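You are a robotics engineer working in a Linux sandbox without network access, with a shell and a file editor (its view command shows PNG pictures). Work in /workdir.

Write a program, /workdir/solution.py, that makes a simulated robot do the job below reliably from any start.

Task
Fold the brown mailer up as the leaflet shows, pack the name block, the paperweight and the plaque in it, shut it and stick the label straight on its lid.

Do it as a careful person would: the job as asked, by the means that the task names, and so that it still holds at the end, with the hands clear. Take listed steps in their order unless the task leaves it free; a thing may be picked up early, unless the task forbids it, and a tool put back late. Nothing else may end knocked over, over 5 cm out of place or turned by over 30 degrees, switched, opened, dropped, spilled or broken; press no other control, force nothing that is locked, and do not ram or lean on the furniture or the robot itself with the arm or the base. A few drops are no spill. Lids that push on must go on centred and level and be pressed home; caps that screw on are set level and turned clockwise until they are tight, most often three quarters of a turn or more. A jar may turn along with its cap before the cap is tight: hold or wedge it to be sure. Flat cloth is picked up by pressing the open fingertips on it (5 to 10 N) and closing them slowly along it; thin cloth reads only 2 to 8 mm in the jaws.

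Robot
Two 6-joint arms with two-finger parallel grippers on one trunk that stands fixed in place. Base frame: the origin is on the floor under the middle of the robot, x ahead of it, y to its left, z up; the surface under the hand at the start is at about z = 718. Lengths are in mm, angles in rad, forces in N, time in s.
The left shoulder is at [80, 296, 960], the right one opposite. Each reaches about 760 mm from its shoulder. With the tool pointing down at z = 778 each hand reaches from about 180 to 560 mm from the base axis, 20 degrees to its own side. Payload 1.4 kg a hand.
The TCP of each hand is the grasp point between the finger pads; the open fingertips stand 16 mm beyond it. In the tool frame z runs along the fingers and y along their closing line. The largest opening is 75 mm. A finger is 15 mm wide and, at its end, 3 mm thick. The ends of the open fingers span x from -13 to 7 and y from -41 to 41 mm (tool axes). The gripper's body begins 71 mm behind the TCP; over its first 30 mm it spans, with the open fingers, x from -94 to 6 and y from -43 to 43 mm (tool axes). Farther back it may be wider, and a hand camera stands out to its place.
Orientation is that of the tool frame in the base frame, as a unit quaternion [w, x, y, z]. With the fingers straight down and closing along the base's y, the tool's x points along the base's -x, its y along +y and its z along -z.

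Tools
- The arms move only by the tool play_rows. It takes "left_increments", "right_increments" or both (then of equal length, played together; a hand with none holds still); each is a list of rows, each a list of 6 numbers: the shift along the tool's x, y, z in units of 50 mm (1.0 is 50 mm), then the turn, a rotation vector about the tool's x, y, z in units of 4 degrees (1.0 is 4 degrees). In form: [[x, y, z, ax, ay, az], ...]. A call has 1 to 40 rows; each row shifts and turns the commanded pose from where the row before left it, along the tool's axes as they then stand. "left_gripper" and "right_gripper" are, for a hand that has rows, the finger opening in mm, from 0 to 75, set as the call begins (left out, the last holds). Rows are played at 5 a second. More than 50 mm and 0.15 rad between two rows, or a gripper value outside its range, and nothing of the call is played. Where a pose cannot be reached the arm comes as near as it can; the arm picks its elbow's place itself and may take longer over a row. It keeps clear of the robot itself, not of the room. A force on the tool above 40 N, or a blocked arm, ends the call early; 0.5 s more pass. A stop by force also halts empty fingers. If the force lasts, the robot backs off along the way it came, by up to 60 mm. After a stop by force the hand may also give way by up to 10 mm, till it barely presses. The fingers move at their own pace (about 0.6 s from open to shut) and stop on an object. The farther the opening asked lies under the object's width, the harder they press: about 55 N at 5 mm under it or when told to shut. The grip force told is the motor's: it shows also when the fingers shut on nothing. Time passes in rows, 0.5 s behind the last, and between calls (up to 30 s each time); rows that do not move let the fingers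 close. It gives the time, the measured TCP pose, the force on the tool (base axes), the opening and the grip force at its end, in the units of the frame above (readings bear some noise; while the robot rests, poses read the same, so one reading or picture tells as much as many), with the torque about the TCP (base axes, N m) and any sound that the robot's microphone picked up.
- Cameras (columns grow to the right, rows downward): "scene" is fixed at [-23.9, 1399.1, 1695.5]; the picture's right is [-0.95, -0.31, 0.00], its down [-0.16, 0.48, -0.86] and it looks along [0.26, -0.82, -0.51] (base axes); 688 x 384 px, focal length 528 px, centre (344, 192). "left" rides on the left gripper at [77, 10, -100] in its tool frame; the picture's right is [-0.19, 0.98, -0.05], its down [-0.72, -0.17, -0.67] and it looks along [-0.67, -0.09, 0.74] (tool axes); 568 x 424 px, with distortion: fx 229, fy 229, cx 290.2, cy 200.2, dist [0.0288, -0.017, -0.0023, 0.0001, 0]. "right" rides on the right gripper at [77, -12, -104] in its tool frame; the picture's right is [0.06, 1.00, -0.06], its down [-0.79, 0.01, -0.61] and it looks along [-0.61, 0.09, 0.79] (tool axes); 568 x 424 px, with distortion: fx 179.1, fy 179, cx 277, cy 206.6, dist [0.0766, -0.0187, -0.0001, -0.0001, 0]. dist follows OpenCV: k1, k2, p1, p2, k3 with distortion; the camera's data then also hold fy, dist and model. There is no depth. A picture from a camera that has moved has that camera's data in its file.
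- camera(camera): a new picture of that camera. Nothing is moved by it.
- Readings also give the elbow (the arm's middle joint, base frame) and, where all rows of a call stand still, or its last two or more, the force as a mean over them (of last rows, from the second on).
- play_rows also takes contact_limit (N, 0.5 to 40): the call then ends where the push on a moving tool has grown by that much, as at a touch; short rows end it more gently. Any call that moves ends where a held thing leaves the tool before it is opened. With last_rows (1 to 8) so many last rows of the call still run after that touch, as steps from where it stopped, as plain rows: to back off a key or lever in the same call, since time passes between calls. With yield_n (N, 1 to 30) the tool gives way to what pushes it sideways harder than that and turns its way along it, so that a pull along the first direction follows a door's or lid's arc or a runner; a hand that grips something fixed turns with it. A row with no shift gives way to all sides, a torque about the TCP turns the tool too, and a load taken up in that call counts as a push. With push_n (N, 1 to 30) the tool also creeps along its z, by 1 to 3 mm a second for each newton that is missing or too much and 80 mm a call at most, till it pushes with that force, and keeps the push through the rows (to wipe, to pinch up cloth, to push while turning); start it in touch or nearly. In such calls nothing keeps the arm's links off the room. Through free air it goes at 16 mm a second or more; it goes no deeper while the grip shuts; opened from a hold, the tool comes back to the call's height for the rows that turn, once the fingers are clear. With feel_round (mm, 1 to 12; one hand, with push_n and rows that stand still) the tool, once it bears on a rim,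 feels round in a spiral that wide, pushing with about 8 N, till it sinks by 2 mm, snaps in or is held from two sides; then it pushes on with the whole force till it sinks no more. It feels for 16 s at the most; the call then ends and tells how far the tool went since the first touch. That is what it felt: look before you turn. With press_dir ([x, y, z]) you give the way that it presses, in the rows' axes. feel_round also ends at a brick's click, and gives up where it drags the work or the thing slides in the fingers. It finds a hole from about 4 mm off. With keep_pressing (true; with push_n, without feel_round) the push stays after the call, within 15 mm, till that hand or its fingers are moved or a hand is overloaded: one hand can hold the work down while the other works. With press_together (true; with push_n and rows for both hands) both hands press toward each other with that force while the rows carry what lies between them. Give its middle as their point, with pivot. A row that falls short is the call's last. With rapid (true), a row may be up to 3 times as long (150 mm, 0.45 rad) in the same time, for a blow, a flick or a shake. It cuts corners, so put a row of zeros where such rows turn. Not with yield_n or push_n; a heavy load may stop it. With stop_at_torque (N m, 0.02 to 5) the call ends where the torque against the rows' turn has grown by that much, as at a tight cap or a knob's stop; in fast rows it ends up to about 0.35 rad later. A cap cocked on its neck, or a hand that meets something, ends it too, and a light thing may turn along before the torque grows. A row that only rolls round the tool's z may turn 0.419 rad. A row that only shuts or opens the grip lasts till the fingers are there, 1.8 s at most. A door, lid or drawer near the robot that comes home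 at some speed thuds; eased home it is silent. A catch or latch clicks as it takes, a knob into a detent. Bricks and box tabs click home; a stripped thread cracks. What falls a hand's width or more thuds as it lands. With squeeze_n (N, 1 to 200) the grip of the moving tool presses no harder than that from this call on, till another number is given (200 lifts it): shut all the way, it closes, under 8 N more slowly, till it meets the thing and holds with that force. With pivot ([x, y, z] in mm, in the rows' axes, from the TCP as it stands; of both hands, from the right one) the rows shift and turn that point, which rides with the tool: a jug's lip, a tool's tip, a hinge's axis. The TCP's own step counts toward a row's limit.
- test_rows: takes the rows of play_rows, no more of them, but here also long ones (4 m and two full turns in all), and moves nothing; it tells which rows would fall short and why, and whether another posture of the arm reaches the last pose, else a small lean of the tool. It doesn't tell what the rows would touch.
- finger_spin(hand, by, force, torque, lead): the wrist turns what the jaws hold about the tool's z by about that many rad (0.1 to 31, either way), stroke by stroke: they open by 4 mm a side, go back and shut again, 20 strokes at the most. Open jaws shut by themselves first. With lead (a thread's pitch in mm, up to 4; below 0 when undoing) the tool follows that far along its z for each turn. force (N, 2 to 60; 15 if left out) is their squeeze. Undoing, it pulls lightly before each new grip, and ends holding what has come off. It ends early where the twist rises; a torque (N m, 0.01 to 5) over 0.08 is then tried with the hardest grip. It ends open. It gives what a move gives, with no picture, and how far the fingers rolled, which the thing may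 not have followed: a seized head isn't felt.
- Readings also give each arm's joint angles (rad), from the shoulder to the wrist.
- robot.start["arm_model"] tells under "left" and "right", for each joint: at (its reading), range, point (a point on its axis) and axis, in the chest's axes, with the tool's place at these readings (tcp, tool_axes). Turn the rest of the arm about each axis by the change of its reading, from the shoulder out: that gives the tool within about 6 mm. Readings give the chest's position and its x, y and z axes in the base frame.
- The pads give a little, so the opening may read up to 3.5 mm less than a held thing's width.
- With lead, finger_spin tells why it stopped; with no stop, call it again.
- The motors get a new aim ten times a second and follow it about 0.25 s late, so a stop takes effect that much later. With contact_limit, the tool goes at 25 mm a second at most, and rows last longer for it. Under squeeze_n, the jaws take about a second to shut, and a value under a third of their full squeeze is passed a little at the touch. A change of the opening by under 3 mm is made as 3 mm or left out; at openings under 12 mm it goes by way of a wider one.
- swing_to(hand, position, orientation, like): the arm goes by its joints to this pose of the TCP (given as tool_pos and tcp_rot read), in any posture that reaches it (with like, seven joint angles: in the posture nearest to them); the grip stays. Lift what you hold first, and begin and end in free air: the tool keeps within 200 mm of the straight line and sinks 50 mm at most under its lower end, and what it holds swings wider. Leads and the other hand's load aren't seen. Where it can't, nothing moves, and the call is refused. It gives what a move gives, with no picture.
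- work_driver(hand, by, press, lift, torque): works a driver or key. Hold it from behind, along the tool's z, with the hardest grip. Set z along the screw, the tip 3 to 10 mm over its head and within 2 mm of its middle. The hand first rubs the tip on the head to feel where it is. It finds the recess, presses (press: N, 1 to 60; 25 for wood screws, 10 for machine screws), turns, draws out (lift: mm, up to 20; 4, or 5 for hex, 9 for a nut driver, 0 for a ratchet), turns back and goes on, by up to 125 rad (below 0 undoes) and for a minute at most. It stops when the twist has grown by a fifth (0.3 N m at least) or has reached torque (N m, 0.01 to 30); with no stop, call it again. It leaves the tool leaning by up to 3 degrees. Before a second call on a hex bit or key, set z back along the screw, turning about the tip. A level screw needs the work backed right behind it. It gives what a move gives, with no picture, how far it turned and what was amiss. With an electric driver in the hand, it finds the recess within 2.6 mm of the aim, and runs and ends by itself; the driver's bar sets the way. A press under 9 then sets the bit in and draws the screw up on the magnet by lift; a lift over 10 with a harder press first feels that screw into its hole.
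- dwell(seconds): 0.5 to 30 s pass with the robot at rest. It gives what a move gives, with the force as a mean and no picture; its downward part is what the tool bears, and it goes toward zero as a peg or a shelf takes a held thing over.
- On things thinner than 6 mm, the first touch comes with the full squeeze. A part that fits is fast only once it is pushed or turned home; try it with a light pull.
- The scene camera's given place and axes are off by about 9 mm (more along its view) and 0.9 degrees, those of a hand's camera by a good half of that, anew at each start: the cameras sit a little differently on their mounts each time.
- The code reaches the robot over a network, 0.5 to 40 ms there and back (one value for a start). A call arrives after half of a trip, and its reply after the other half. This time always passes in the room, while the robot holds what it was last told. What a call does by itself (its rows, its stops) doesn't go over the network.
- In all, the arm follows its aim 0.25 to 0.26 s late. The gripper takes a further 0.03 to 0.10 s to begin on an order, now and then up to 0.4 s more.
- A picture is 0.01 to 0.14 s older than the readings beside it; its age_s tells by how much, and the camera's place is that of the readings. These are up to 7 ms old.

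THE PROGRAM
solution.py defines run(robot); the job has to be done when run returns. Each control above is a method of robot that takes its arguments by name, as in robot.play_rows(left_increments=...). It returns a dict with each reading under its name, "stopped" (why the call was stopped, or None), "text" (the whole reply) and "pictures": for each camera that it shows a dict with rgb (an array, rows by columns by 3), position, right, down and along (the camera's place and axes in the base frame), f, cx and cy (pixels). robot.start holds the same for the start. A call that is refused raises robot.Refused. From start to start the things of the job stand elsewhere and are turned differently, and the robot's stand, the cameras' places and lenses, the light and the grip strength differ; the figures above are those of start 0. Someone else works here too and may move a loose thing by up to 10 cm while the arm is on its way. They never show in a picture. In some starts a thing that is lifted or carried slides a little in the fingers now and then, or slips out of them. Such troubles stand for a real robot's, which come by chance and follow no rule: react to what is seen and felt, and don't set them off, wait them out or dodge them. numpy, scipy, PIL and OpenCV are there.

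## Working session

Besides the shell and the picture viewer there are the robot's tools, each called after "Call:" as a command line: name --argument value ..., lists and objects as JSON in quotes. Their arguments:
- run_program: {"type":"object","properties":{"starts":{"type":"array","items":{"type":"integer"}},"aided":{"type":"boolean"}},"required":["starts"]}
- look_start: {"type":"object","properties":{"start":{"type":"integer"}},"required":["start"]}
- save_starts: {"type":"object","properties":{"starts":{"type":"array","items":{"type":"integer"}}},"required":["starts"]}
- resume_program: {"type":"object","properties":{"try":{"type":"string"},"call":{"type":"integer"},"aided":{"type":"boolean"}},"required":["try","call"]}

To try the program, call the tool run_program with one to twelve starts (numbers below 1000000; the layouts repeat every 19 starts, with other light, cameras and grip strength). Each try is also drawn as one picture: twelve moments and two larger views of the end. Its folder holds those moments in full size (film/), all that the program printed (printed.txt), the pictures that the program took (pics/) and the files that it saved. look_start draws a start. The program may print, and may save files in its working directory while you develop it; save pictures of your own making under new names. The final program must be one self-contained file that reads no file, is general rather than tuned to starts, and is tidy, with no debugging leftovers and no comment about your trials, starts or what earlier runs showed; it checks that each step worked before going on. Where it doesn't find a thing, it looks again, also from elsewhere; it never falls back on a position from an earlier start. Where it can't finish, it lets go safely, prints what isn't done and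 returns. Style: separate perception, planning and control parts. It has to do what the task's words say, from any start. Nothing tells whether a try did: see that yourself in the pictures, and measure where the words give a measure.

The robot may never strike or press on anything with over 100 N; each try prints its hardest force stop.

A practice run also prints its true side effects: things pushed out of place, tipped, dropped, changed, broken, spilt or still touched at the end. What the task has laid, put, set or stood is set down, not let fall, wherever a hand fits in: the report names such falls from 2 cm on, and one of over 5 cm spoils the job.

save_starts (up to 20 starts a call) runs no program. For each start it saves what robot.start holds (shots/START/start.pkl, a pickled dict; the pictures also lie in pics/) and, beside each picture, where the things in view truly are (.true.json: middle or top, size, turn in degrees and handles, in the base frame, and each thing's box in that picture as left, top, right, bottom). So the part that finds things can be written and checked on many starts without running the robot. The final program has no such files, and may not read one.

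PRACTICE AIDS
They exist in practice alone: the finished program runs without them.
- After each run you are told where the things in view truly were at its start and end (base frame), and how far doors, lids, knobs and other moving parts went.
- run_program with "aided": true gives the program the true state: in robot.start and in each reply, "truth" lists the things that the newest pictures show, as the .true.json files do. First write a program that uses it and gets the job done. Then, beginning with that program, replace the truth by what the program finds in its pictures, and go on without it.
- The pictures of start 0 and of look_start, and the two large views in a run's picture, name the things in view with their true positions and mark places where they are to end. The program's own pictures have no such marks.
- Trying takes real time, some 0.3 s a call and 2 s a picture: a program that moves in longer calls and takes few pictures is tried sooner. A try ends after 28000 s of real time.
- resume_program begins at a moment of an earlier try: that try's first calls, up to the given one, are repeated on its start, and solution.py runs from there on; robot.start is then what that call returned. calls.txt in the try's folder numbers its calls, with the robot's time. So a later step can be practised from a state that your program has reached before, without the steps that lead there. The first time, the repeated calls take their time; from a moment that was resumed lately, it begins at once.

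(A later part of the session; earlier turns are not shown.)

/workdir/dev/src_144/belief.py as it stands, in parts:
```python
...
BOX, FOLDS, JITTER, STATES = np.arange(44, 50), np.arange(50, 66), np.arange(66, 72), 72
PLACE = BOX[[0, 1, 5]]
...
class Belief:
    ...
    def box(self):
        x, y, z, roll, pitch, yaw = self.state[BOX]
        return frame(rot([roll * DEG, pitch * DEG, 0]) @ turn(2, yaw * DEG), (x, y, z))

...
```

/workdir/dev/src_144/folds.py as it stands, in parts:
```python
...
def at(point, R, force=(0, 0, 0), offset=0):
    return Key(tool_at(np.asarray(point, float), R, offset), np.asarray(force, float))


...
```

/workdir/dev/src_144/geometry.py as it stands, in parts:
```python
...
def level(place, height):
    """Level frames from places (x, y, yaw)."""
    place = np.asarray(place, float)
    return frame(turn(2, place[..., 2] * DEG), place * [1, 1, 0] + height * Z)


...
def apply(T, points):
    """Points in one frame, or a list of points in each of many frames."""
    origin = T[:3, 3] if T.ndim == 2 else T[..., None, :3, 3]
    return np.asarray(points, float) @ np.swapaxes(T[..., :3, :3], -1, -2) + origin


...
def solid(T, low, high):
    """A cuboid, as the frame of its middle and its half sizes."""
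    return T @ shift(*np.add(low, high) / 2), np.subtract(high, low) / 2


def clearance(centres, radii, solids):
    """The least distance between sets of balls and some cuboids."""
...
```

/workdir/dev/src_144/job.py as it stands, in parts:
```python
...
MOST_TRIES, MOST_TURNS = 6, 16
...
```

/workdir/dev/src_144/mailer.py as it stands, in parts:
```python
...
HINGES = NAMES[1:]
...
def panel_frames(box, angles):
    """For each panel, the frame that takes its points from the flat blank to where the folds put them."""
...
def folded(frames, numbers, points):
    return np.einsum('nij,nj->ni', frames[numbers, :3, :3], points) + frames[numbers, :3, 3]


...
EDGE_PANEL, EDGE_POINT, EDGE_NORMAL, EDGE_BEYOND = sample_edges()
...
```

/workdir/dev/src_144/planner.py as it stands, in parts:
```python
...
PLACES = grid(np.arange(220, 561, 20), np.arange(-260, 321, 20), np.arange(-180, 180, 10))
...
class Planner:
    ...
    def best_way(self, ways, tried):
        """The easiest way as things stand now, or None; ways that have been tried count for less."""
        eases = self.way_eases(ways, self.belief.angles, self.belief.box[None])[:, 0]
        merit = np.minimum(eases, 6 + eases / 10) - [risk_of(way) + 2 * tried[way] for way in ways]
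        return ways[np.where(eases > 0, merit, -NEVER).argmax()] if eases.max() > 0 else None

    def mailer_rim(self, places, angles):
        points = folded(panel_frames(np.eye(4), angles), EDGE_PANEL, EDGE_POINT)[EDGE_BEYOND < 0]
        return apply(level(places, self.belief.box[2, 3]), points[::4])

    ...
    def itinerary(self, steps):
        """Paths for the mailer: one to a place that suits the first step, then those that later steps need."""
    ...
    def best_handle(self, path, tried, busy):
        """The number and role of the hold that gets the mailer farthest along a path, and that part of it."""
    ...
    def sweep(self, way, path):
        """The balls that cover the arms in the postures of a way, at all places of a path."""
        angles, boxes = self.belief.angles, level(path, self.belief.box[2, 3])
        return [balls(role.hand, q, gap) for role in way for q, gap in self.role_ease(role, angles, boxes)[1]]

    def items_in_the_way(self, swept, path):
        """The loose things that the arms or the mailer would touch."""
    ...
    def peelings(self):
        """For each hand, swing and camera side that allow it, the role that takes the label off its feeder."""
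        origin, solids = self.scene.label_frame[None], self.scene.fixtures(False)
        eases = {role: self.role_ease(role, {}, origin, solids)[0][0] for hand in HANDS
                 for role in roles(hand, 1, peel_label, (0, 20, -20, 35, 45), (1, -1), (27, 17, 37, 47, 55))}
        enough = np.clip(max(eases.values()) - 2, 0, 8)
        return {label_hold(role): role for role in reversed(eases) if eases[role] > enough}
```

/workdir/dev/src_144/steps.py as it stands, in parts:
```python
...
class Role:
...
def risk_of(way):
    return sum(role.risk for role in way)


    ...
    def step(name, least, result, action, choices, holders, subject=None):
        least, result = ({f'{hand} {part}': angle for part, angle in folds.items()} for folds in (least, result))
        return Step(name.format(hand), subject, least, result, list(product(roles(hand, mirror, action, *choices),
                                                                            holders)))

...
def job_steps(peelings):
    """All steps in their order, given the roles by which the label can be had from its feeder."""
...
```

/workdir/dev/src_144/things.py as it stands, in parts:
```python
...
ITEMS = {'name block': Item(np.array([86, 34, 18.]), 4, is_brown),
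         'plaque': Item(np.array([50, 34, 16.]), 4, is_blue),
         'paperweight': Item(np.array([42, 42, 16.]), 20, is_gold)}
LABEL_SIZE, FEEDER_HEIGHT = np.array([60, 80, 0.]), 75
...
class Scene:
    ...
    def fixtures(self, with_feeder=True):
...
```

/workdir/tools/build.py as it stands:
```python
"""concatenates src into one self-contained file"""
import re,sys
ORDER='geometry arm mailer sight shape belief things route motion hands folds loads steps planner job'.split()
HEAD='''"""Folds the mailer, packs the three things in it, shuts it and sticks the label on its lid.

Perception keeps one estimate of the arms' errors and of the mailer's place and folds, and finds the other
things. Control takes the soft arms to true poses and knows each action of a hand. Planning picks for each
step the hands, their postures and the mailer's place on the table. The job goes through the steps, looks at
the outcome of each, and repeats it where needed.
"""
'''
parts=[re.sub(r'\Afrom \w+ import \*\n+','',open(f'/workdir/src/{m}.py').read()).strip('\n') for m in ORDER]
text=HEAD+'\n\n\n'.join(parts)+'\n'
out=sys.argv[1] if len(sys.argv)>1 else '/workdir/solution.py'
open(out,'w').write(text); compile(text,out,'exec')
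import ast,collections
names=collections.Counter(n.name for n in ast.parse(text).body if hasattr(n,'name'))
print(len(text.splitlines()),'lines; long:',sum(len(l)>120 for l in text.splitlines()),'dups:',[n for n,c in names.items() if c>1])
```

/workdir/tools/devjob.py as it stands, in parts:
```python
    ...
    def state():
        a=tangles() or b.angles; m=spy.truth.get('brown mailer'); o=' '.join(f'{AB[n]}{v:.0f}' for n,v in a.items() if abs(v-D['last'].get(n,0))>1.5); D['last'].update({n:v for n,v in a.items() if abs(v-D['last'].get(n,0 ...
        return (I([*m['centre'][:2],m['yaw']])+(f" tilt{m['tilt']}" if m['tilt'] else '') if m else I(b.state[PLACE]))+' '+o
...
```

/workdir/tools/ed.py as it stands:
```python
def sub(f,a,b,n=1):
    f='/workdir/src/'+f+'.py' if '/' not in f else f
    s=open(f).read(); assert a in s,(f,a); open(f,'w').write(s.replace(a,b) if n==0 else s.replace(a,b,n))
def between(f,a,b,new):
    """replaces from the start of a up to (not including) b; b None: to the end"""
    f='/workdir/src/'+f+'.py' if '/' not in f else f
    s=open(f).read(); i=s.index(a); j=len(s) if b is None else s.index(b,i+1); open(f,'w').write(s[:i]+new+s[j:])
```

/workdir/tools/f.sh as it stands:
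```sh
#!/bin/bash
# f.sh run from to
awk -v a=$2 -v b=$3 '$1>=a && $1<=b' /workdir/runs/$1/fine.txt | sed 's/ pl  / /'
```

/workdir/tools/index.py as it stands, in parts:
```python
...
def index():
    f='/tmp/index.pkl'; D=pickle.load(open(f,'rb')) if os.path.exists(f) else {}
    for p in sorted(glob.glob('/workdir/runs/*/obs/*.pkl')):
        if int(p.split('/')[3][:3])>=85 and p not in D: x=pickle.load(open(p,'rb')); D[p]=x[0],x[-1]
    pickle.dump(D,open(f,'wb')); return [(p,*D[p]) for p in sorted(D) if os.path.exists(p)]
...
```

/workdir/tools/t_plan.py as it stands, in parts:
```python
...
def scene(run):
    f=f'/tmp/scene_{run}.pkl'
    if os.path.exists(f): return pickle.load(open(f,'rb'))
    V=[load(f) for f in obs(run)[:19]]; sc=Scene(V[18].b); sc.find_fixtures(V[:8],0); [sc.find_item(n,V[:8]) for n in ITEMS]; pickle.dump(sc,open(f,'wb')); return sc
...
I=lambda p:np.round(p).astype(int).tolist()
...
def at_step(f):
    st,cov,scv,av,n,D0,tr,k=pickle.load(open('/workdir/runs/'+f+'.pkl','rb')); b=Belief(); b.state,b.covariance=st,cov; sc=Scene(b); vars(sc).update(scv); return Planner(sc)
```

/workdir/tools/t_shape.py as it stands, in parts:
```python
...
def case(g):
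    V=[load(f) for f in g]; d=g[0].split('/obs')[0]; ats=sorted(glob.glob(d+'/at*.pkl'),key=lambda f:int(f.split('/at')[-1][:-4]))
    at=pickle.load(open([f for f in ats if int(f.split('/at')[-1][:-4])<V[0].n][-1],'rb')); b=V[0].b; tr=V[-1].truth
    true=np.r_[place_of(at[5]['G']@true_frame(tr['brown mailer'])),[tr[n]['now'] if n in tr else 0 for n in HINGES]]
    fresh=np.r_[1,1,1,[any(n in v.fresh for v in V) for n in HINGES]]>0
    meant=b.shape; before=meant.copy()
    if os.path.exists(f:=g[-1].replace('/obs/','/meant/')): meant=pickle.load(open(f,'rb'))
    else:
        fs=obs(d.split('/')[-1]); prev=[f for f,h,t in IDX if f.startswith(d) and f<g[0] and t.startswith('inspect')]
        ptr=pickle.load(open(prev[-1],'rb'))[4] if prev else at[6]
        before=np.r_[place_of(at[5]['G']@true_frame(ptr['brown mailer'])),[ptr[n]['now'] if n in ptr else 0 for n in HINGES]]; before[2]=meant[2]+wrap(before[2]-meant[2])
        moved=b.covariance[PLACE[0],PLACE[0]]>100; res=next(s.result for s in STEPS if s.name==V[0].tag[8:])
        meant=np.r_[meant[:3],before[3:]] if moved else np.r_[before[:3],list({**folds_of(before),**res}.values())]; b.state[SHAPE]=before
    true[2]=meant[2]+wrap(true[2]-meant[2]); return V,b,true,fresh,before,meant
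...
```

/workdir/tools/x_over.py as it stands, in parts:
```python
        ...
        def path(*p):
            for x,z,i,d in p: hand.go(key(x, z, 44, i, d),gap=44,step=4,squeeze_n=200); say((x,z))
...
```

```bash
cd /workdir && tools/f.sh 144_start513 178 214 | cut -c1-130; grep -n "def fold_back" -A42 src/folds.py; cat tools/t_plan.py; sed -n 1,130p src/mailer.py
```

```text
178 sw 
179 r[223,360,289] d[2,0,0] F[-1,1,0] g75
180 l[67,-332,288] d[2,-2,0] F[-1,0,1] g0
181 l[9,-35,33] d[0,3,2] F[4,-3,1] g0
183 l[11,-38,0] d[2,0,-1] F[-1,1,9] g0
184 l[11,-39,-2] d[2,-1,-4] F[-2,0,21] g0
185 r[224,361,289] d[3,0,0] F[-2,0,1] g40
186 r[10,249,35] d[0,-1,0] F[0,1,3] g40
188 r[11,246,4] d[1,-1,0] F[1,0,13] g40
189 r[11,247,5] d[1,-1,-1] F[-2,0,7] g40
190 l[12,-36,-1] d[2,2,-2] F[2,-8,17] g0 r[12,235,5] d[3,-2,-1] F[-1,12,9] g41/5
191 l[12,-38,-2] d[2,0,-3] F[-2,-1,20] g0 r[11,239,4] d[2,0,-1] F[2,1,8] g40
192 l[12,-37,-1] d[2,1,-3] F[-2,-4,19] g0 r[10,237,14] d[1,-2,0] F[0,6,-2] g41/3
193 l[12,-37,-1] d[2,1,-3] F[0,-5,19] g0 r[24,183,119] d[15,-22,-2] F[0,0,-3] g40 l3
194 l[12,-39,-2] d[3,-1,-4] F[1,0,20] g0 r[10,249,60] d[1,0,2] F[0,0,-1] g40
195 r[11,279,32] d[2,0,2] F[3,-2,1] g0
196 r[7,256,15] d[-8,16,-9] F[-1,12,-1] g0 l7 x405 y52
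197 r[14,78,179] d[0,0,1] F[0,1,-2] g0 b68 l20 t4 y54 yaw-165
198 r[21,238,38] d[1,1,2] F[2,-1,3] g0 b32 l8 t1
199 r[14,31,117] d[1,0,2] F[2,1,1] g0 b94 l14
200 r[18,165,39] d[0,1,1] F[2,-1,3] g0 b47 l8
201 r[15,100,23] d[0,-1,1] F[2,0,4] g0
202 r[15,27,18] d[2,7,-1] F[8,16,21] g0 b143 l-38 rbe-18 lbe-18
203 dw  b146 l-41 rbe-28 lbe-28
204 r[18,117,44] d[2,2,-1] F[-3,-1,-3] g0 b84 l-20 t-1 rbe-13
205 r[21,235,46] d[1,0,0] F[2,-1,2] g0 lbe-13
206 r[21,235,46] d[1,0,0] F[2,-1,2] g0
207 r[37,256,96] d[2,0,0] F[-1,-1,-2] g0
208 l[14,-31,2] d[3,1,0] F[2,-1,1] g0
209 l[11,-41,65] d[1,-1,-1] F[0,1,-2] g0
210 sw 
211 sw 
212 r[238,360,289] d[1,1,1] F[-2,0,1] g75
213 l[40,-12,150] d[0,-1,-1] F[-1,2,-2] g75
152:def fold_back(hand, tilt):
153-    """Lifts the lid's far edge, slips in under it, and pushes it up, each time from nearer to the floor.
154-
155-    In the end the lid rests on the other hand, which bends it straight again."""
156-    def key(fold, radius, torque=0):
157-        return crease.key(fold, radius, 55, lift=torque / radius)
158-
159-    crease, rest = Crease('back', 10, -1, tilt), hand.angles['back']
160-    if edge_height(hand, 'tuck') < 10:
161-        pry(hand, crease, 207, 34, (12, 14), (7.5, 10.5), 1.2)
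162-        hand.go(crease.key(0, 224, 50, above=30), gap=0)
163-    else:
164-        hand.reach(crease.key(0, 224, 50, above=30), 0)
165-        hand.look()
166-    if rest < 20:
167-        hand.go(crease.key(0, 218, 50, above=12), crease.key(0, 213, 50, above=4),
168-                crease.key(0, 203, 50, push=1, above=4), crease.key(2, 195, 50, push=3, above=4),
169-                crease.key(8, 182, 55, push=2))
170-        hand.go(*(key(fold, 178, 240) for fold in range(15, 86, 10)), step=20, hold=15)
171-        hand.go(key(60, 180), key(35, 180), key(12, 180))
172-    if rest < 45:
173-        hand.go(key(10, 125), *(key(fold, 118, 240) for fold in range(25, 106, 10)), step=20, hold=15)
174-        hand.go(key(75, 120), key(45, 120), key(20, 110))
175-    hand.go(key(30, 45), step=20)
176-    push_over(hand, crease, 45, 158)
177-    hand.go(key(20, 130), key(15, 180))
178-
179-
180-def fold_ear(hand, end, R):
181-    name = f'right {end} ear'
182-    rest = min(hand.angles[name], 0)
183-
184-    def key(fold, radius=36, off=5, load=0):
185-        T = panel_frame(name, {**hand.angles, name: fold})
186-        y = PANELS[end].outward[1] * np.interp(fold, (45, 90, 140), (80, 69, 62))
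187-        return at(apply(T, (85 + radius, y, -off)), R, load * T[:3, 2])
188-
189-    hand.reach(key(rest, 40, 18 - .8 * rest), 0)
190-    hand.look()
191-    hand.go(*(key(fold, load=min(2.5, (fold - rest) / 15)) for fold in (*np.arange(rest, 138, 15), 143)))
192-    hand.wait(CREASE_TIME)
193-    hand.go(*map(key, range(130, 39, -15)))
194-
import sys,os; sys.path.insert(0,'/workdir/tools')
from viz import *
from planner import *
def scene(run):
    f=f'/tmp/scene_{run}.pkl'
    if os.path.exists(f): return pickle.load(open(f,'rb'))
    V=[load(f) for f in obs(run)[:19]]; sc=Scene(V[18].b); sc.find_fixtures(V[:8],0); [sc.find_item(n,V[:8]) for n in ITEMS]; pickle.dump(sc,open(f,'wb')); return sc
PX=lambda p:np.c_[(700-p[:,1])/3.5,(900-p[:,0])/3.5].astype(np.int32)
def poly(im,S,c):
    for T,h in S: cv2.polylines(im,[cv2.convexHull(PX(apply(T,grid(*[(-1,1)]*3).reshape(-1,3)*h)))],True,c)
def base(sc):
    im=np.full((240,400,3),255,np.uint8); cv2.polylines(im,[PX(sc.table)],True,(0,0,0)); poly(im,sc.fixtures()+sc.item_solids(),(90,90,90)); return im
I=lambda p:np.round(p).astype(int).tolist()
if __name__=='__main__':
  ims=[]
  for run in ((SURVEYS+['082_start46'])[int(sys.argv[1])::2] if len(sys.argv[1])==1 else [r for r in SURVEYS if r[-2:] in sys.argv[1:]]):
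    sc=scene(run); b=sc.belief; P=Planner(sc); pe=P.peelings(); S=job_steps(pe); im=base(sc); t=time.time(); o=run[4:]+f' peel{len(pe)}'; cols=iter([(255,0,0),(0,160,0),(0,0,255),(200,0,200)]*5)
    def dots(c):
        for p in PX(apply(b.box,folded(panel_frames(np.eye(4),b.angles),EDGE_PANEL,EDGE_POINT)[EDGE_BEYOND<0])): im[p[1]:p[1]+1,p[0]:p[0]+1]=c
    def park(n,later,paths):
        global o
        pk=P.best_parking(n,later,paths or [b.state[PLACE][None]])
        if pk is None:
            o+=f' ({n[:3]} blocked)'
            for m in sorted(sc.items,key=lambda m:norm((sc.items[m]-sc.items[n])[:2]))[1:]:
                k=P.best_parking(m,opts(packing_step(m).ways),paths or [b.state[PLACE][None]])
                if k: sc.items[m]=k[2]
                pk=P.best_parking(n,later,paths or [b.state[PLACE][None]])
                if pk: break
            else: raise Setback('unreachable')
        sc.items[n]=pk[2]; o+=f' {n[:2]}'; poly(im,sc.item_solids(),(0,200,200))
    opts=lambda ways:[r for r, in ways]
    dots((200,150,0))
    try:
      for i,s in enumerate(S):
        for k in range(5):
            w=P.best_way(s.ways,Counter())
            if w: break
            paths=P.itinerary(S[i:]); nn,h,part=P.best_handle(paths[0],Counter(),{}); h=handles(b.angles)[nn]
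            for n in P.items_in_the_way([h.role],part): park(n,opts(packing_step(n).ways),paths)
            o+=f' |{i}:{I(part[-1])}'; b.state[PLACE]=part[-1]; dots(next(cols))
        if s.subject in ITEMS:
            e=P.way_eases(s.ways,b.angles,b.box[None])[:,0]; op=opts([w for w,x in zip(s.ways,e) if x>0])
            if not P.best_pick(s.subject,op): o+=' re'; park(s.subject,op,[]); assert P.best_pick(s.subject,op)
            del sc.items[s.subject]
        else:
            for n in P.items_in_the_way(w,b.state[PLACE][None]): o+=f' s{i}'; park(n,opts(packing_step(n).ways),P.itinerary(S[i:]))
        if s.subject=='label': o+=f' L{w[1].arguments}'
        for n,a in s.result.items(): b.state[FOLDS[HINGES.index(n)]]=a
    except Setback as e: o+=' !!'+str(e)
    print(o.replace(', ',','),round(time.time()-t),flush=True); ims.append(im)
  pickle.dump(ims,open(f'/tmp/ims{sys.argv[1]}.pkl','wb'))
def why(P,role,ang,place,h=None,solids=None):
    o=level(place,P.belief.box[2,3] if h is None else h); out=[]
    for key,gap in rehearse(role,ang):
        T,f=placed(key,o,role.mirror); q,m=inverse(role.hand,T); c,r=balls(role.hand,q,gap); d=clearance(c[:,None],r[:,None],solids or P.scene.fixtures())
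        j=np.minimum(q-LIMITS[0],LIMITS[1]-q)
        if m<.1 or d.min()<12: out.append(f'{I(apply(key.pose,fingertip()))} m{m:.2f} j{j.argmin() if j.min()<=m else "S"} c{d.min():.0f} b{d.argmin()}')
    return out
def at_step(f):
    st,cov,scv,av,n,D0,tr,k=pickle.load(open('/workdir/runs/'+f+'.pkl','rb')); b=Belief(); b.state,b.covariance=st,cov; sc=Scene(b); vars(sc).update(scv); return Planner(sc)
from arm import *

# ======================================================================================================
# Model of the mailer: origin in the middle of its floor, x to its right, y toward its lid
# ======================================================================================================

HALF_CARD = 1.5
Panel = namedtuple('Panel', 'parent hinge outward outline')


def cut_panels():
    def mirrored(outline):
        return [(-x, y) for x, y in outline[::-1]]

    middle = {
        'floor': (None, 0, [(88, -53.5), (88, 53.5)]),
        'front': ('floor', -53.5, [(4, -97), (8, -99.5), (10.5, -103.5), (11, -107.5), (85, -107.5),
                                   (85, -53.5)]),
        'back': ('floor', 53.5, [(85, 53.5), (85, 108.5), (77, 108.5)]),
        'lid': ('back', 108.5, [(77, 108.5), (77, 204), (77, 212), (72.5, 212)]),
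        'tuck': ('lid', 212, [(72.5, 212), (71.7, 240), (69, 249.7), (62.2, 257), (52, 260.5)])}
    ear = [(85, 56.5), (130, 56.5), (133.5, 59.5), (133.5, 90.6), (109, 104), (85, 106)]
    sides = {
        'front ear': ('front', 85, [(x, -y) for x, y in ear[::-1]]),
        'back ear': ('back', 85, ear),
        'wing': ('lid', 77, [(77, 110), (84, 112), (96, 119.3), (108, 130.7), (122.3, 154.5), (122.3, 189),
                             (77, 205)]),
        'outer': ('floor', 88, [(88, -54.5), (143, -54.5), (143, -50.5), (143, 50.5), (143, 54.5),
                                (88, 54.5)]),
        'top': ('outer', 143, [(143, -50.5), (150, -50.5), (150, 50.5), (143, 50.5)]),
        'inner': ('top', 150, [(150, -50.5), (202, -47.5), (202, -36), (204.5, -34), (204.5, -20), (202, -18),
                               (202, 18), (204.5, 20), (204.5, 34), (202, 36), (202, 47.5), (150, 50.5)])}
    panels = {name: Panel(parent, y * Y, np.sign(y) * Y, np.array(half + mirrored(half)))
              for name, (parent, y, half) in middle.items()}
    for (side, sign), (name, (parent, x, outline)) in product((('right ', 1), ('left ', -1)), sides.items()):
        panels[side + name] = Panel(side + parent if parent in sides else parent, sign * x * X, sign * X,
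                                    np.array(outline if sign > 0 else mirrored(outline), float))
    return panels


PANELS = cut_panels()
NAMES = list(PANELS)
HINGES = NAMES[1:]
SLOTS = [np.array([(78.5, 16), (78.5, 38), (83.5, 38), (83.5, 16)])[::i * j] * (i, j)
         for i, j in product((1, -1), repeat=2)]


def draw_blank():
    sheet = np.zeros((800, 880), np.uint8)
    for number, panel in enumerate(PANELS.values()):
        cv2.fillPoly(sheet, [np.round((panel.outline + [220, 120]) * 2).astype(np.int32)], number + 1)
    return sheet.astype(np.int8) - 1


BLANK = draw_blank()


def panel_at(x, y):
    """The number of the panel at points of the flat blank, or -1."""
    return BLANK[(2 * y + 240.5).clip(0, 799).astype(int), (2 * x + 440.5).clip(0, 879).astype(int)]


def hangs_on(name, hinge):
    return name is not None and (name == hinge or hangs_on(PANELS[name].parent, hinge))


def panel_frames(box, angles):
    """For each panel, the frame that takes its points from the flat blank to where the folds put them."""
    frames = {'floor': box}
    for name in HINGES:
        parent, hinge, (x, y, _), _ = PANELS[name]
        fold = np.eye(4)
        fold[:3, :3] = rot(np.array([y, -x, 0]) * angles.get(name, 0) * DEG)
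        fold[:3, 3] = hinge - fold[:3, :3] @ hinge
        frames[name] = frames[parent] @ fold
    return np.array(list(frames.values()))


def panel_frame(name, angles):
    return panel_frames(np.eye(4), angles)[NAMES.index(name)]


def folded(frames, numbers, points):
    return np.einsum('nij,nj->ni', frames[numbers, :3, :3], points) + frames[numbers, :3, 3]


def panel_solids(box, angles):
    return [solid(T, np.r_[panel.outline.min(0), -HALF_CARD], np.r_[panel.outline.max(0), HALF_CARD])
            for T, panel in zip(panel_frames(box, angles), PANELS.values())]


def sample_edges(step=5):
    """Points along the panels' borders: panel, place, outward normal, and the panel beyond (or -1)."""
    samples = []
    for number, panel in enumerate(PANELS.values()):
        for outline in [panel.outline] + ([] if panel.parent else SLOTS):
            corners = np.c_[outline, np.zeros(len(outline))]
            for a, b in zip(corners, np.roll(corners, -1, 0)):
                count = max(1, int(norm(b - a) / step - 1)) if norm(b - a) >= 7 else 0
                samples += [(number, (a + b) / 2 + unit(b - a) * step * (i - (count - 1) / 2),
                             np.cross(unit(b - a), Z)) for i in range(count)]
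    numbers, points, normals = map(np.array, zip(*samples))
    return numbers, points, normals, panel_at(*(points + normals).T[:2])


def sample_faces(step=12):
    points = grid(np.arange(-198, 200, step), np.arange(-102, 260, step), [0]).reshape(-1, 3)
    numbers = panel_at(*points.T[:2])
    return numbers[numbers >= 0], points[numbers >= 0]


EDGE_PANEL, EDGE_POINT, EDGE_NORMAL, EDGE_BEYOND = sample_edges()
FACE_PANEL, FACE_POINT = sample_faces()
MOVED_BY = np.array([[hangs_on(name, hinge) for hinge in HINGES] for name in NAMES])


def rolled_in(angles):
    """The hinges that are locked at right angles, since a side has been rolled in over its ears."""
    return {name for side in HANDS
            if angles[f'{side} outer'] > 78 and angles[f'{side} top'] + angles[f'{side} inner'] > 160
            for name in HINGES if name in ('front', 'back') or name.startswith(side) and 'wing' not in name}


def swap_sides(angles):
    """The folds of the mailer's mirror image."""
    def twin(name):
        side, _, part = name.partition(' ')
        return f'{OTHER[side]} {part}' if part else name

    return {twin(name): angle for name, angle in angles.items()}
```

```bash
cd /workdir && export OMP_NUM_THREADS=1; cp -r src dev/src_144; cat > tools/t_it.py <<'E'
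import sys,os,re; sys.path.insert(0,'/workdir/tools')
from t_plan import *
L={}
for d in sorted(glob.glob('/workdir/runs/1[2-4]*_start*')):
    a=sorted(int(re.findall(r'at(\d+)',f)[-1]) for f in glob.glob(d+'/at*.pkl'))
    if a and a[0]<90: L[int(d.split('start')[-1])%19]=d.split('/')[-1]+f'/at{a[0]}'
part,n=int(sys.argv[1]),int(sys.argv[2])
for k in sorted(L)[part::n]:
    P=at_step(L[k]); sc,b=P.scene,P.belief; S=job_steps(P.peelings()); o=f'{k:2d}'; t=time.time(); worst=999; rk=0
    col=[solid(sc.label_frame,(-30,-40,-150),(30,0,0))]
    try:
      for i,s in enumerate(S):
        for j in range(6):
            w=P.best_way(s.ways,Counter())
            if w and not (hasattr(P,'lies_under_label') and s.least and P.lies_under_label()): break
            paths=P.itinerary(S[i:]); nn,h,pa=P.best_handle(paths[0],Counter(),{})
            o+=f' |{i+1}:{I(pa[-1])}'; b.state[PLACE]=pa[-1]
            for m in P.items_in_the_way(P.sweep([h],pa),pa): sc.items[m]=np.array([450,500*np.sign(sc.items[m][1]),0.])
        if s.subject in ITEMS: del sc.items[s.subject]
        rk+=risk_of(w) if w else 99
        if s.least:
            c=clearance(apply(b.box,folded(panel_frames(np.eye(4),b.angles),EDGE_PANEL,EDGE_POINT)),0,col)
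            if c<25: o+=f' <{i+1}:{c:.0f}>'
        for m,a in s.result.items(): b.state[FOLDS[HINGES.index(m)]]=a
    except Setback as e: o+=' !!'+str(e)
    print(o.replace(', ',','),f'risk{rk:.0f}',round(time.time()-t),flush=True)
E
(timeout 560 python tools/t_it.py 0 2 > /tmp/old0.txt 2>&1 &) ; timeout 560 python tools/t_it.py 1 2 > /tmp/old1.txt 2>&1; sleep 15; sort -n /tmp/old0.txt /tmp/old1.txt
```

```text
 0 |1:[400,60,-180] <1:17> <2:17> |4:[420,-100,-100] |17:[380,-80,-80] risk7 142
 1 |1:[360,120,-170] |4:[415,45,-103] |17:[380,-80,-80] risk6 145
 2 |2:[360,140,-10] |3:[340,300,-20] |4:[420,280,-90] |6:[380,240,-100] |8:[540,20,-80] |14:[500,80,-100] |17:[480,100,-60] risk14 86
 3 |4:[420,120,-90] |17:[420,20,-70] risk12 88
 4 |1:[400,120,-10] |4:[380,220,-80] |6:[400,120,-100] |17:[360,80,-90] risk10 106
 5 |2:[400,100,-180] |4:[420,40,-100] |17:[400,-20,-70] risk10 144
 6 |1:[351,111,-149] |1:[400,160,-170] |4:[440,80,-100] |17:[380,-60,-80] risk7 175
 7 |2:[380,0,-190] |4:[420,100,-100] |17:[420,20,-60] risk8 134
```

```bash
cd /workdir && export OMP_NUM_THREADS=1; pkill -f t_it.py; cat > tools/t_col.py <<'E'
import sys,os,re; sys.path.insert(0,'/workdir/tools')
from t_plan import *
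R=defaultdict(list)
for d in sorted(glob.glob('/workdir/runs/1[1-4]*_start*')):
    a=sorted(int(re.findall(r'at(\d+)',f)[-1]) for f in glob.glob(d+'/at*.pkl'))
    if len(a)<10: continue
    cs=[]
    for n in a:
        try: P=at_step(d.split('/')[-1]+f'/at{n}'); sc,b=P.scene,P.belief; col=[solid(sc.label_frame,(-30,-40,-150),(30,0,0))]
        except Exception as e: continue
        cs.append(clearance(apply(b.box,folded(panel_frames(np.eye(4),b.angles),EDGE_PANEL,EDGE_POINT)),0,col))
    if cs: R[int(d.split('start')[-1])%19].append(f'{min(cs):.0f}@{np.argmin(cs)+1}')
for k in sorted(R): print(k,' '.join(R[k]))
E
timeout 300 python tools/t_col.py; sed -n 218,262p src/hands.py
```

```text
0 -12@2 -1@2
1 151@6 210@6 202@19
2 117@1 112@1 117@1 122@1 112@1 112@1
3 95@1 103@1
4 38@21 35@2
5 144@2 145@2
6 187@1 189@1 185@1
7 71@2 71@1
8 46@2 46@2
9 177@1 182@1 181@1
10 171@1 166@1
11 176@1 173@1 174@1
12 139@2
13 72@1 70@1
14 86@2 47@2 75@2
15 88@2
16 43@1 44@1
17 45@1
18 69@3
    def holds(self, least=10):
        return self.reading.gripping and self.reading.gap > least

    def release(self, gap):
        self.arms.loads.pop(self.name, None)
        self.go(gap=gap, hold=3)

    def drag(self, path):
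        """Takes the mailer along a path of places: carried if it is gripped, else slid under the fingers."""
        held = self.arms.goal[self.name]
        poses = level(path, 2 * self.reading.gripping) @ inv(level(path[0], 0)) @ held.pose
        tips = apply(poses, [fingertip(side * self.reading.gap / 2) for side in (-1, 1)])
        friction = TABLE_FRICTION * -held.force[2] * unit(np.gradient(tips, axis=0)).mean(1)
        rise = 0
        for some in np.array_split(range(len(path)), len(path) // 5 + 1):
            self.arms.play([{self.name: Key(shift(0, 0, rise) @ poses[i], held.force + friction[i])} for i in some])
            self.expect(norm(self.miss()) < 25, 'the mailer is stuck')
            rise += 0 if self.reading.gripping else self.excess()

    def wait(self, seconds):
        self.arms.call('dwell', seconds=seconds)

    def heard_click(self):
        return self.arms.clicks > self.earlier_clicks

    def miss(self):
        """From where the fingertips should be to where they are."""
        return apply(self.arms.pose(self.name), fingertip()) - apply(self.arms.goal[self.name].pose, fingertip())

    def excess(self):
        """How much higher the hand should be, to press no harder than it is meant to."""
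        return np.clip((self.reading.force + self.arms.goal[self.name].force)[2] * SOFTNESS, -4, 4)

    def feel_height(self):
        self.origin = shift(0, 0, self.excess()) @ self.origin

    def settle(self, axis):
        """Takes the work to be where it has drawn the fingers to, along one of its axes."""
        direction = self.origin[:3, :3] @ axis
        self.origin = shift(*direction * np.clip(self.miss() @ direction, -6, 6)) @ self.origin

    @staticmethod
    def expect(condition, trouble):
        if not condition:
            raise Setback(trouble)
```

```bash
cd /workdir && export OMP_NUM_THREADS=1; cat > /tmp/e.py <<'E'
import sys; sys.path.insert(0,'/workdir/tools')
from ed import sub
sub('things','''    def item_solids(self, but=None):''','''    def under_label(self):
        """The space below the label's sticky overhang: card that is folded up from there takes the label along."""
        return [solid(self.label_frame, (-34, -44, -2 * FEEDER_HEIGHT), (34, 0, 0))]

    def item_solids(self, but=None):''')
sub('planner','''    def maps(self, step, angles):''','''    def lies_under_label(self):
        rim_points = self.mailer_rim(self.belief.state[PLACE], self.belief.angles)
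        return clearance(rim_points, 0, self.scene.under_label()) < 5

    def maps(self, step, angles):''')
sub('planner','''            boxes = level(PLACES, self.belief.box[2, 3])
            room = np.minimum(clearance(self.mailer_rim(PLACES, angles), 0, self.scene.fixtures()),''','''            boxes, solids = level(PLACES, self.belief.box[2, 3]), self.scene.fixtures() + self.scene.under_label()
            room = np.minimum(clearance(self.mailer_rim(PLACES, angles), 0, solids),''')
sub('job','''        """Whether to move the mailer first: if a fold has failed twice, or if it would be shut far from the label."""
        if self.used_handles[step.name] or self.tried[step.name] > MOST_TURNS / 2:
            return False
''','''        """Whether to move the mailer first.

        That is so if a fold would catch the label or has failed twice, or if it would be shut far from the label."""
        if self.tried[step.name] > MOST_TURNS / 2:
            return False
        if step.least and self.planner.lies_under_label():
            return True
        if self.used_handles[step.name]:
            return False
''')
E
python /tmp/e.py && python tools/build.py; (timeout 400 python tools/t_it.py 0 19 > /tmp/n0.txt 2>&1 &) ; cat > /tmp/t2.py <<'E'
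import sys; sys.path.insert(0,'/workdir/tools')
from t_plan import *
P=at_step('144_start513/at153'); b=P.belief; S=job_steps(P.peelings())[1:]
print(b.state[PLACE],P.lies_under_label())
paths=P.itinerary(S); print([I(p[-1]) for p in paths]); nn,h,pa=P.best_handle(paths[0],Counter(),{}); print(len(pa),len(paths[0]))
b.state[PLACE]=paths[0][-1]; print(clearance(P.mailer_rim(b.state[PLACE],b.angles),0,P.scene.under_label()))
b.state[PLACE]=[408,46,-167]; print(P.lies_under_label()); paths=P.itinerary(S); print([I(p[-1]) for p in paths])
E
timeout 400 python /tmp/t2.py; sleep 20; cat /tmp/n0.txt
```

```text
2764 lines; long: 0 dups: []
[ 387.2   86.8 -136.9] True
[[400, 100, -180], [420, -100, -100], [380, -80, -80]]
15 15
40.17025864642493
True
[[400, 80, -180], [420, -100, -100], [380, -80, -80]]
 0 |1:[420,60,-10] |4:[420,-100,-100] |17:[380,-80,-80] risk8 143
```

```bash
cd /workdir && tools/f.sh 144_start513 86 100 | cut -c1-130; tools/f.sh 144_start527 86 99 | cut -c1-130;  tools/f.sh 144_start527 158 167 | cut -c1-130; tools/f.sh 144_start514 82 92 | cut -c1-130; tools/f.sh 144_start517 52 61 | cut -c1-130; cat src/motion.py | sed -n 1,148p
```

```text
87 l[-176,2,2] d[0,1,1] F[0,-1,13] g64
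88 l[-175,1,1] d[1,0,-2] F[0,3,22] g64
89 l[-181,7,3] d[-2,12,0] F[6,-8,19] g64/2 x370 y79 yaw-114
90 l[-173,13,1] d[9,6,-1] F[4,-7,23] g64/4 x380 y89 yaw-123
91 l[-168,20,1] d[9,4,-3] F[1,-10,22] g64 y91 yaw-134
92 l[-160,29,0] d[4,-19,-5] F[-4,-19,27] g62 x383 y87 yaw-137
93 l[-166,32,8] d[-24,-65,1] F[1,-7,8] g61
94 sw 
95 sw 
96 l[-167,31,10] d[-24,-66,3] F[-1,1,7] g58
97 l[-188,33,30] d[-45,-64,23] F[0,-2,-1] g58
98 l[-162,43,88] d[-33,-46,21] F[-1,3,-2] g58
99 sw 
100 sw 
86 l[-175,2,33] d[1,2,1] F[-1,-3,2] g64
88 l[-176,1,2] d[0,1,1] F[0,-1,13] g64
89 l[-175,-1,1] d[1,-1,-2] F[2,5,20] g64
90 l[-179,5,3] d[-7,6,0] F[4,-3,18] g64/3 x405 y27 yaw-107
91 l[-171,12,1] d[3,5,-1] F[3,-9,21] g64/2 y30 yaw-116
92 l[-166,26,-1] d[3,-10,-4] F[0,-13,24] g63 x409 y34 yaw-119
93 l[-174,28,6] d[-13,-46,2] F[0,0,7] g64
94 sw  x405 y36 yaw-117
95 sw 
96 l[-174,34,7] d[-16,-50,2] F[0,1,9] g58
97 l[-191,32,20] d[-32,-52,15] F[0,4,-3] g58
98 l[-168,31,79] d[-22,-43,14] F[-1,0,-2] g58
99 sw 
158 l[-177,3,2] d[0,2,1] F[0,0,11] g64
159 l[-178,-1,0] d[-1,-2,-3] F[1,3,21] g64
160 l[-171,7,1] d[5,4,-1] F[3,-7,19] g64/3 x401 y41 yaw-124
161 l[-166,14,1] d[6,2,-2] F[1,-9,21] g64 x395 y45 yaw-133
162 l[-162,21,0] d[7,3,-3] F[1,-9,20] g64/2 yaw-144
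163 l[-157,29,-2] d[8,-10,-5] F[1,-17,25] g62 x400 y39 yaw-149
164 l[-160,37,-1] d[1,-44,-6] F[-3,-21,33] g62
165 l[-159,77,6] d[2,-4,1] F[2,-6,2] g64
166 l[-142,72,65] d[5,-1,0] F[-3,5,-3] g64
167 sw 
82 sw 
83 r[400,65,292] d[0,-1,-1] F[0,2,1] g75
84 l[-301,-37,293] d[0,-2,1] F[1,2,1] g64
85 l[-177,1,32] d[-1,1,0] F[0,1,1] g64
87 l[-177,0,2] d[-1,0,0] F[0,0,19] g63
88 l[-177,-2,2] d[-1,-2,-2] F[0,1,8] g63
89 l[-174,10,6] d[1,28,1] F[-1,-3,5] g64 x297 y42 yaw-110
90 l[-174,-16,4] d[1,-2,0] F[1,-1,-1] g64
91 l[-169,-17,69] d[-1,-3,0] F[-1,0,-2] g64
92 sw 
53 l[176,-1,2] d[0,-1,1] F[0,1,11] g64
54 l[173,-4,-1] d[-3,-4,-4] F[-1,-2,20] g64
55 l[171,8,0] d[-4,7,-2] F[-2,-8,21] g64 y119 yaw-73
56 l[167,17,-1] d[-5,6,-4] F[-1,-8,23] g64 y114 yaw-59
57 l[164,23,-2] d[-8,3,-6] F[-4,-8,22] g65/4 x348 yaw-45
58 l[165,46,-3] d[-14,-31,-8] F[-3,-24,30] g62 x351 y116
59 l[176,75,4] d[-3,-3,0] F[-5,-1,1] g64
60 l[165,72,65] d[1,0,0] F[3,1,-2] g64
61 sw 
from route import *

# ======================================================================================================
# Control: moving the arms
# ======================================================================================================

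Key = namedtuple('Key', 'pose force', defaults=[np.zeros(3)])
PARKED = {hand: forward(hand, np.array([.25 * SIDE[hand], -.25, 1.85, 1.3, 0, 0]))[0] for hand in HANDS}


def placed(key, origin, mirror):
    """A key that was given in a thing's frame (or in each of many), in the robot's."""
    T = origin * [mirror, 1, 1, 1]
    return Key(T @ key.pose * [1, mirror, 1, 1], T[..., :3, :3] @ key.force)


def between(a, b, share):
    return Key(blend(a.pose, b.pose, share), a.force + share * (b.force - a.force))


def subdivide(start, stops, step, turning):
    """Puts enough keys between the stops, each a dict by hand, for all hands to move in small steps."""
    rows = []
    for stop in stops:
        count = 1 + int(max(max(norm(key.pose[:3, 3] - start[hand].pose[:3, 3]) / step,
                                norm(rotvec(key.pose[:3, :3] @ start[hand].pose[:3, :3].T)) / turning
                                + norm(key.force - start[hand].force) / 8) for hand, key in stop.items()))
        rows += [{hand: between(start[hand], key, (i + 1) / count) for hand, key in stop.items()}
                 for i in range(count)]
        start = stop
    return rows


class Arms:
    """Takes the tools to true poses, with forces at the fingertips."""

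    def __init__(self, robot, belief, obstacles):
        self.robot, self.belief = robot, belief
        self.reading = {hand: Reading(robot.start, hand) for hand in HANDS}
        self.obstacles = obstacles
        self.command, self.goal, self.lag, self.loads = {}, {}, {}, {}
        self.clicks = 0
        self.rebase()

    def call(self, control, **arguments):
        try:
            reply = getattr(self.robot, control)(**arguments)
        except self.robot.Refused as refusal:
            raise Setback(f'the robot refused: {refusal}') from refusal
        self.clicks += reply['text'].count('click')
        if 'clock' in reply:
            self.reading = {hand: Reading(reply, hand) for hand in HANDS}
        return reply

    def pose(self, hand):
        return self.belief.tool(self.reading[hand])

    def balls(self, hand):
        return balls(hand, inverse(hand, self.pose(hand))[0], self.reading[hand].gap)

    def view(self, hand):
        return View(self.call('camera', camera=hand)['pictures'][hand], self.reading[hand])

    def rebase(self):
        for hand, reading in self.reading.items():
            self.command[hand], self.goal[hand] = Key(reading.pose), Key(self.pose(hand))
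            self.lag[hand] = reading.joints, np.zeros(6)

    def synchronise(self):
        """Rows are relative; an absolute move makes the commanded poses exactly known. Tells if it was made."""
        done = []
        for hand, (T, _) in self.command.items():
            with suppress(Setback):
                self.call('swing_to', hand=hand, position=T[:3, 3].tolist(),
                          orientation=np.roll(Rotation.from_matrix(T[:3, :3]).as_quat(), 1).tolist())
                done.append(hand)
        return len(done) == len(HANDS)

    def order(self, hand, key):
        """The pose to command for a key, allowing for the arm's errors, softness and friction."""
        q = self.belief.joints_for(hand, key.pose)
        before, lag = self.lag[hand]
        self.lag[hand] = q, np.clip(lag + 1.5 * (q - before), -JOINT_LAG, JOINT_LAG)
        q = loaded(hand, q, key.force) + self.lag[hand][1]
        return Key(forward(hand, np.clip(q, LIMITS[0] + .01, LIMITS[1] - .01))[0])

    def send(self, rows, options):
        increments = {hand + '_increments': [] for hand in rows[0]}
        for row in rows:
            for hand, key in row.items():
                move = inv(self.command[hand].pose) @ key.pose
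                increments[hand + '_increments'].append(
                    np.r_[move[:3, 3] / 50, rotvec(move[:3, :3]) / (4 * DEG)].tolist())
            self.command.update(row)
        return self.call('play_rows', **increments, **options)

    def play(self, stops, step=25, hold=0, **options):
        """Moves through stops, each a dict of keys by hand, and rests for some rows at the last.

        It goes on after a harmless stop: card that leaves the fingers, or a peak in a force that was meant."""
        hands = list(stops[0])
        peaks = 2 * any(stop[hand].force.any() for stop in [self.goal, *stops] for hand in hands)
        rows = [{hand: self.order(hand, key) for hand, key in row.items()}
                for row in subdivide(self.goal, stops + stops[-1:] * hold, step, .12)]
        self.goal.update(stops[-1])
        while rows := subdivide(self.command, rows, 49, .145):
            reply = self.send(rows[:40], options)
            if not reply['stopped'] and 'short by' not in reply['text']:
                rows = rows[40:]
                continue
            stop = re.search(r'row (\d+).*(held thing|the force)', reply['text'])
            peaks -= bool(stop) and stop[2] == 'the force'
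            harmless = stop and peaks >= 0 and not any(hand in self.loads for hand in hands)
            if harmless:
                rows = rows[min(int(stop[1]), len(rows)) - 1:]
                self.command.update(rows[0])
            if not (harmless and self.synchronise()):
                self.rebase()
                raise Setback(f'a move ended early ({reply["stopped"] or "out of reach"})')

    def travel(self, hand, T, gap=None):
        """Goes to a pose on a way that keeps the arm and its load clear of everything."""
        other_arm, solids = self.balls(OTHER[hand]), self.obstacles()
        gap = None if hand in self.loads else gap
        grip = {} if gap is None else {hand + '_gripper': gap}
        if grip and gap < self.reading[hand].gap - 10:
            self.play([{hand: self.goal[hand]}], **grip)

        def room(q):
            arm = balls(hand, q, self.reading[hand].gap if gap is None else gap)
            least = np.minimum(clearance(*arm, solids), apart(arm, other_arm) - 10)
            if hand in self.loads:
                least = np.minimum(least, clearance(apply(forward(hand, q)[0], self.loads[hand]), 0, solids))
            return least

        for berth in (20, 8):
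            path = find_route(inverse(hand, self.goal[hand].pose)[0], inverse(hand, T)[0], room, berth)
            if path is not None:
                poses = forward(hand, resample(path, joint_distance(path[1:], path[:-1]), 24))[0]
                return self.play([{hand: Key(pose)} for pose in poses[1:]], 45, **grip)
        raise Setback(f'no free way for the {hand} hand')

    def is_parked(self, hand):
        return np.allclose(PARKED[hand], self.goal[hand].pose)

    def park(self, hand):
        if not self.is_parked(hand):
            self.travel(hand, PARKED[hand], 75)
```

```bash
cd /workdir && python tools/build.py && cp solution.py dev/built_145.py && python -c "import solution" && grep -nE "open\(|pickle|truth|devjob" solution.py
```

```text
2764 lines; long: 0 dups: []
```

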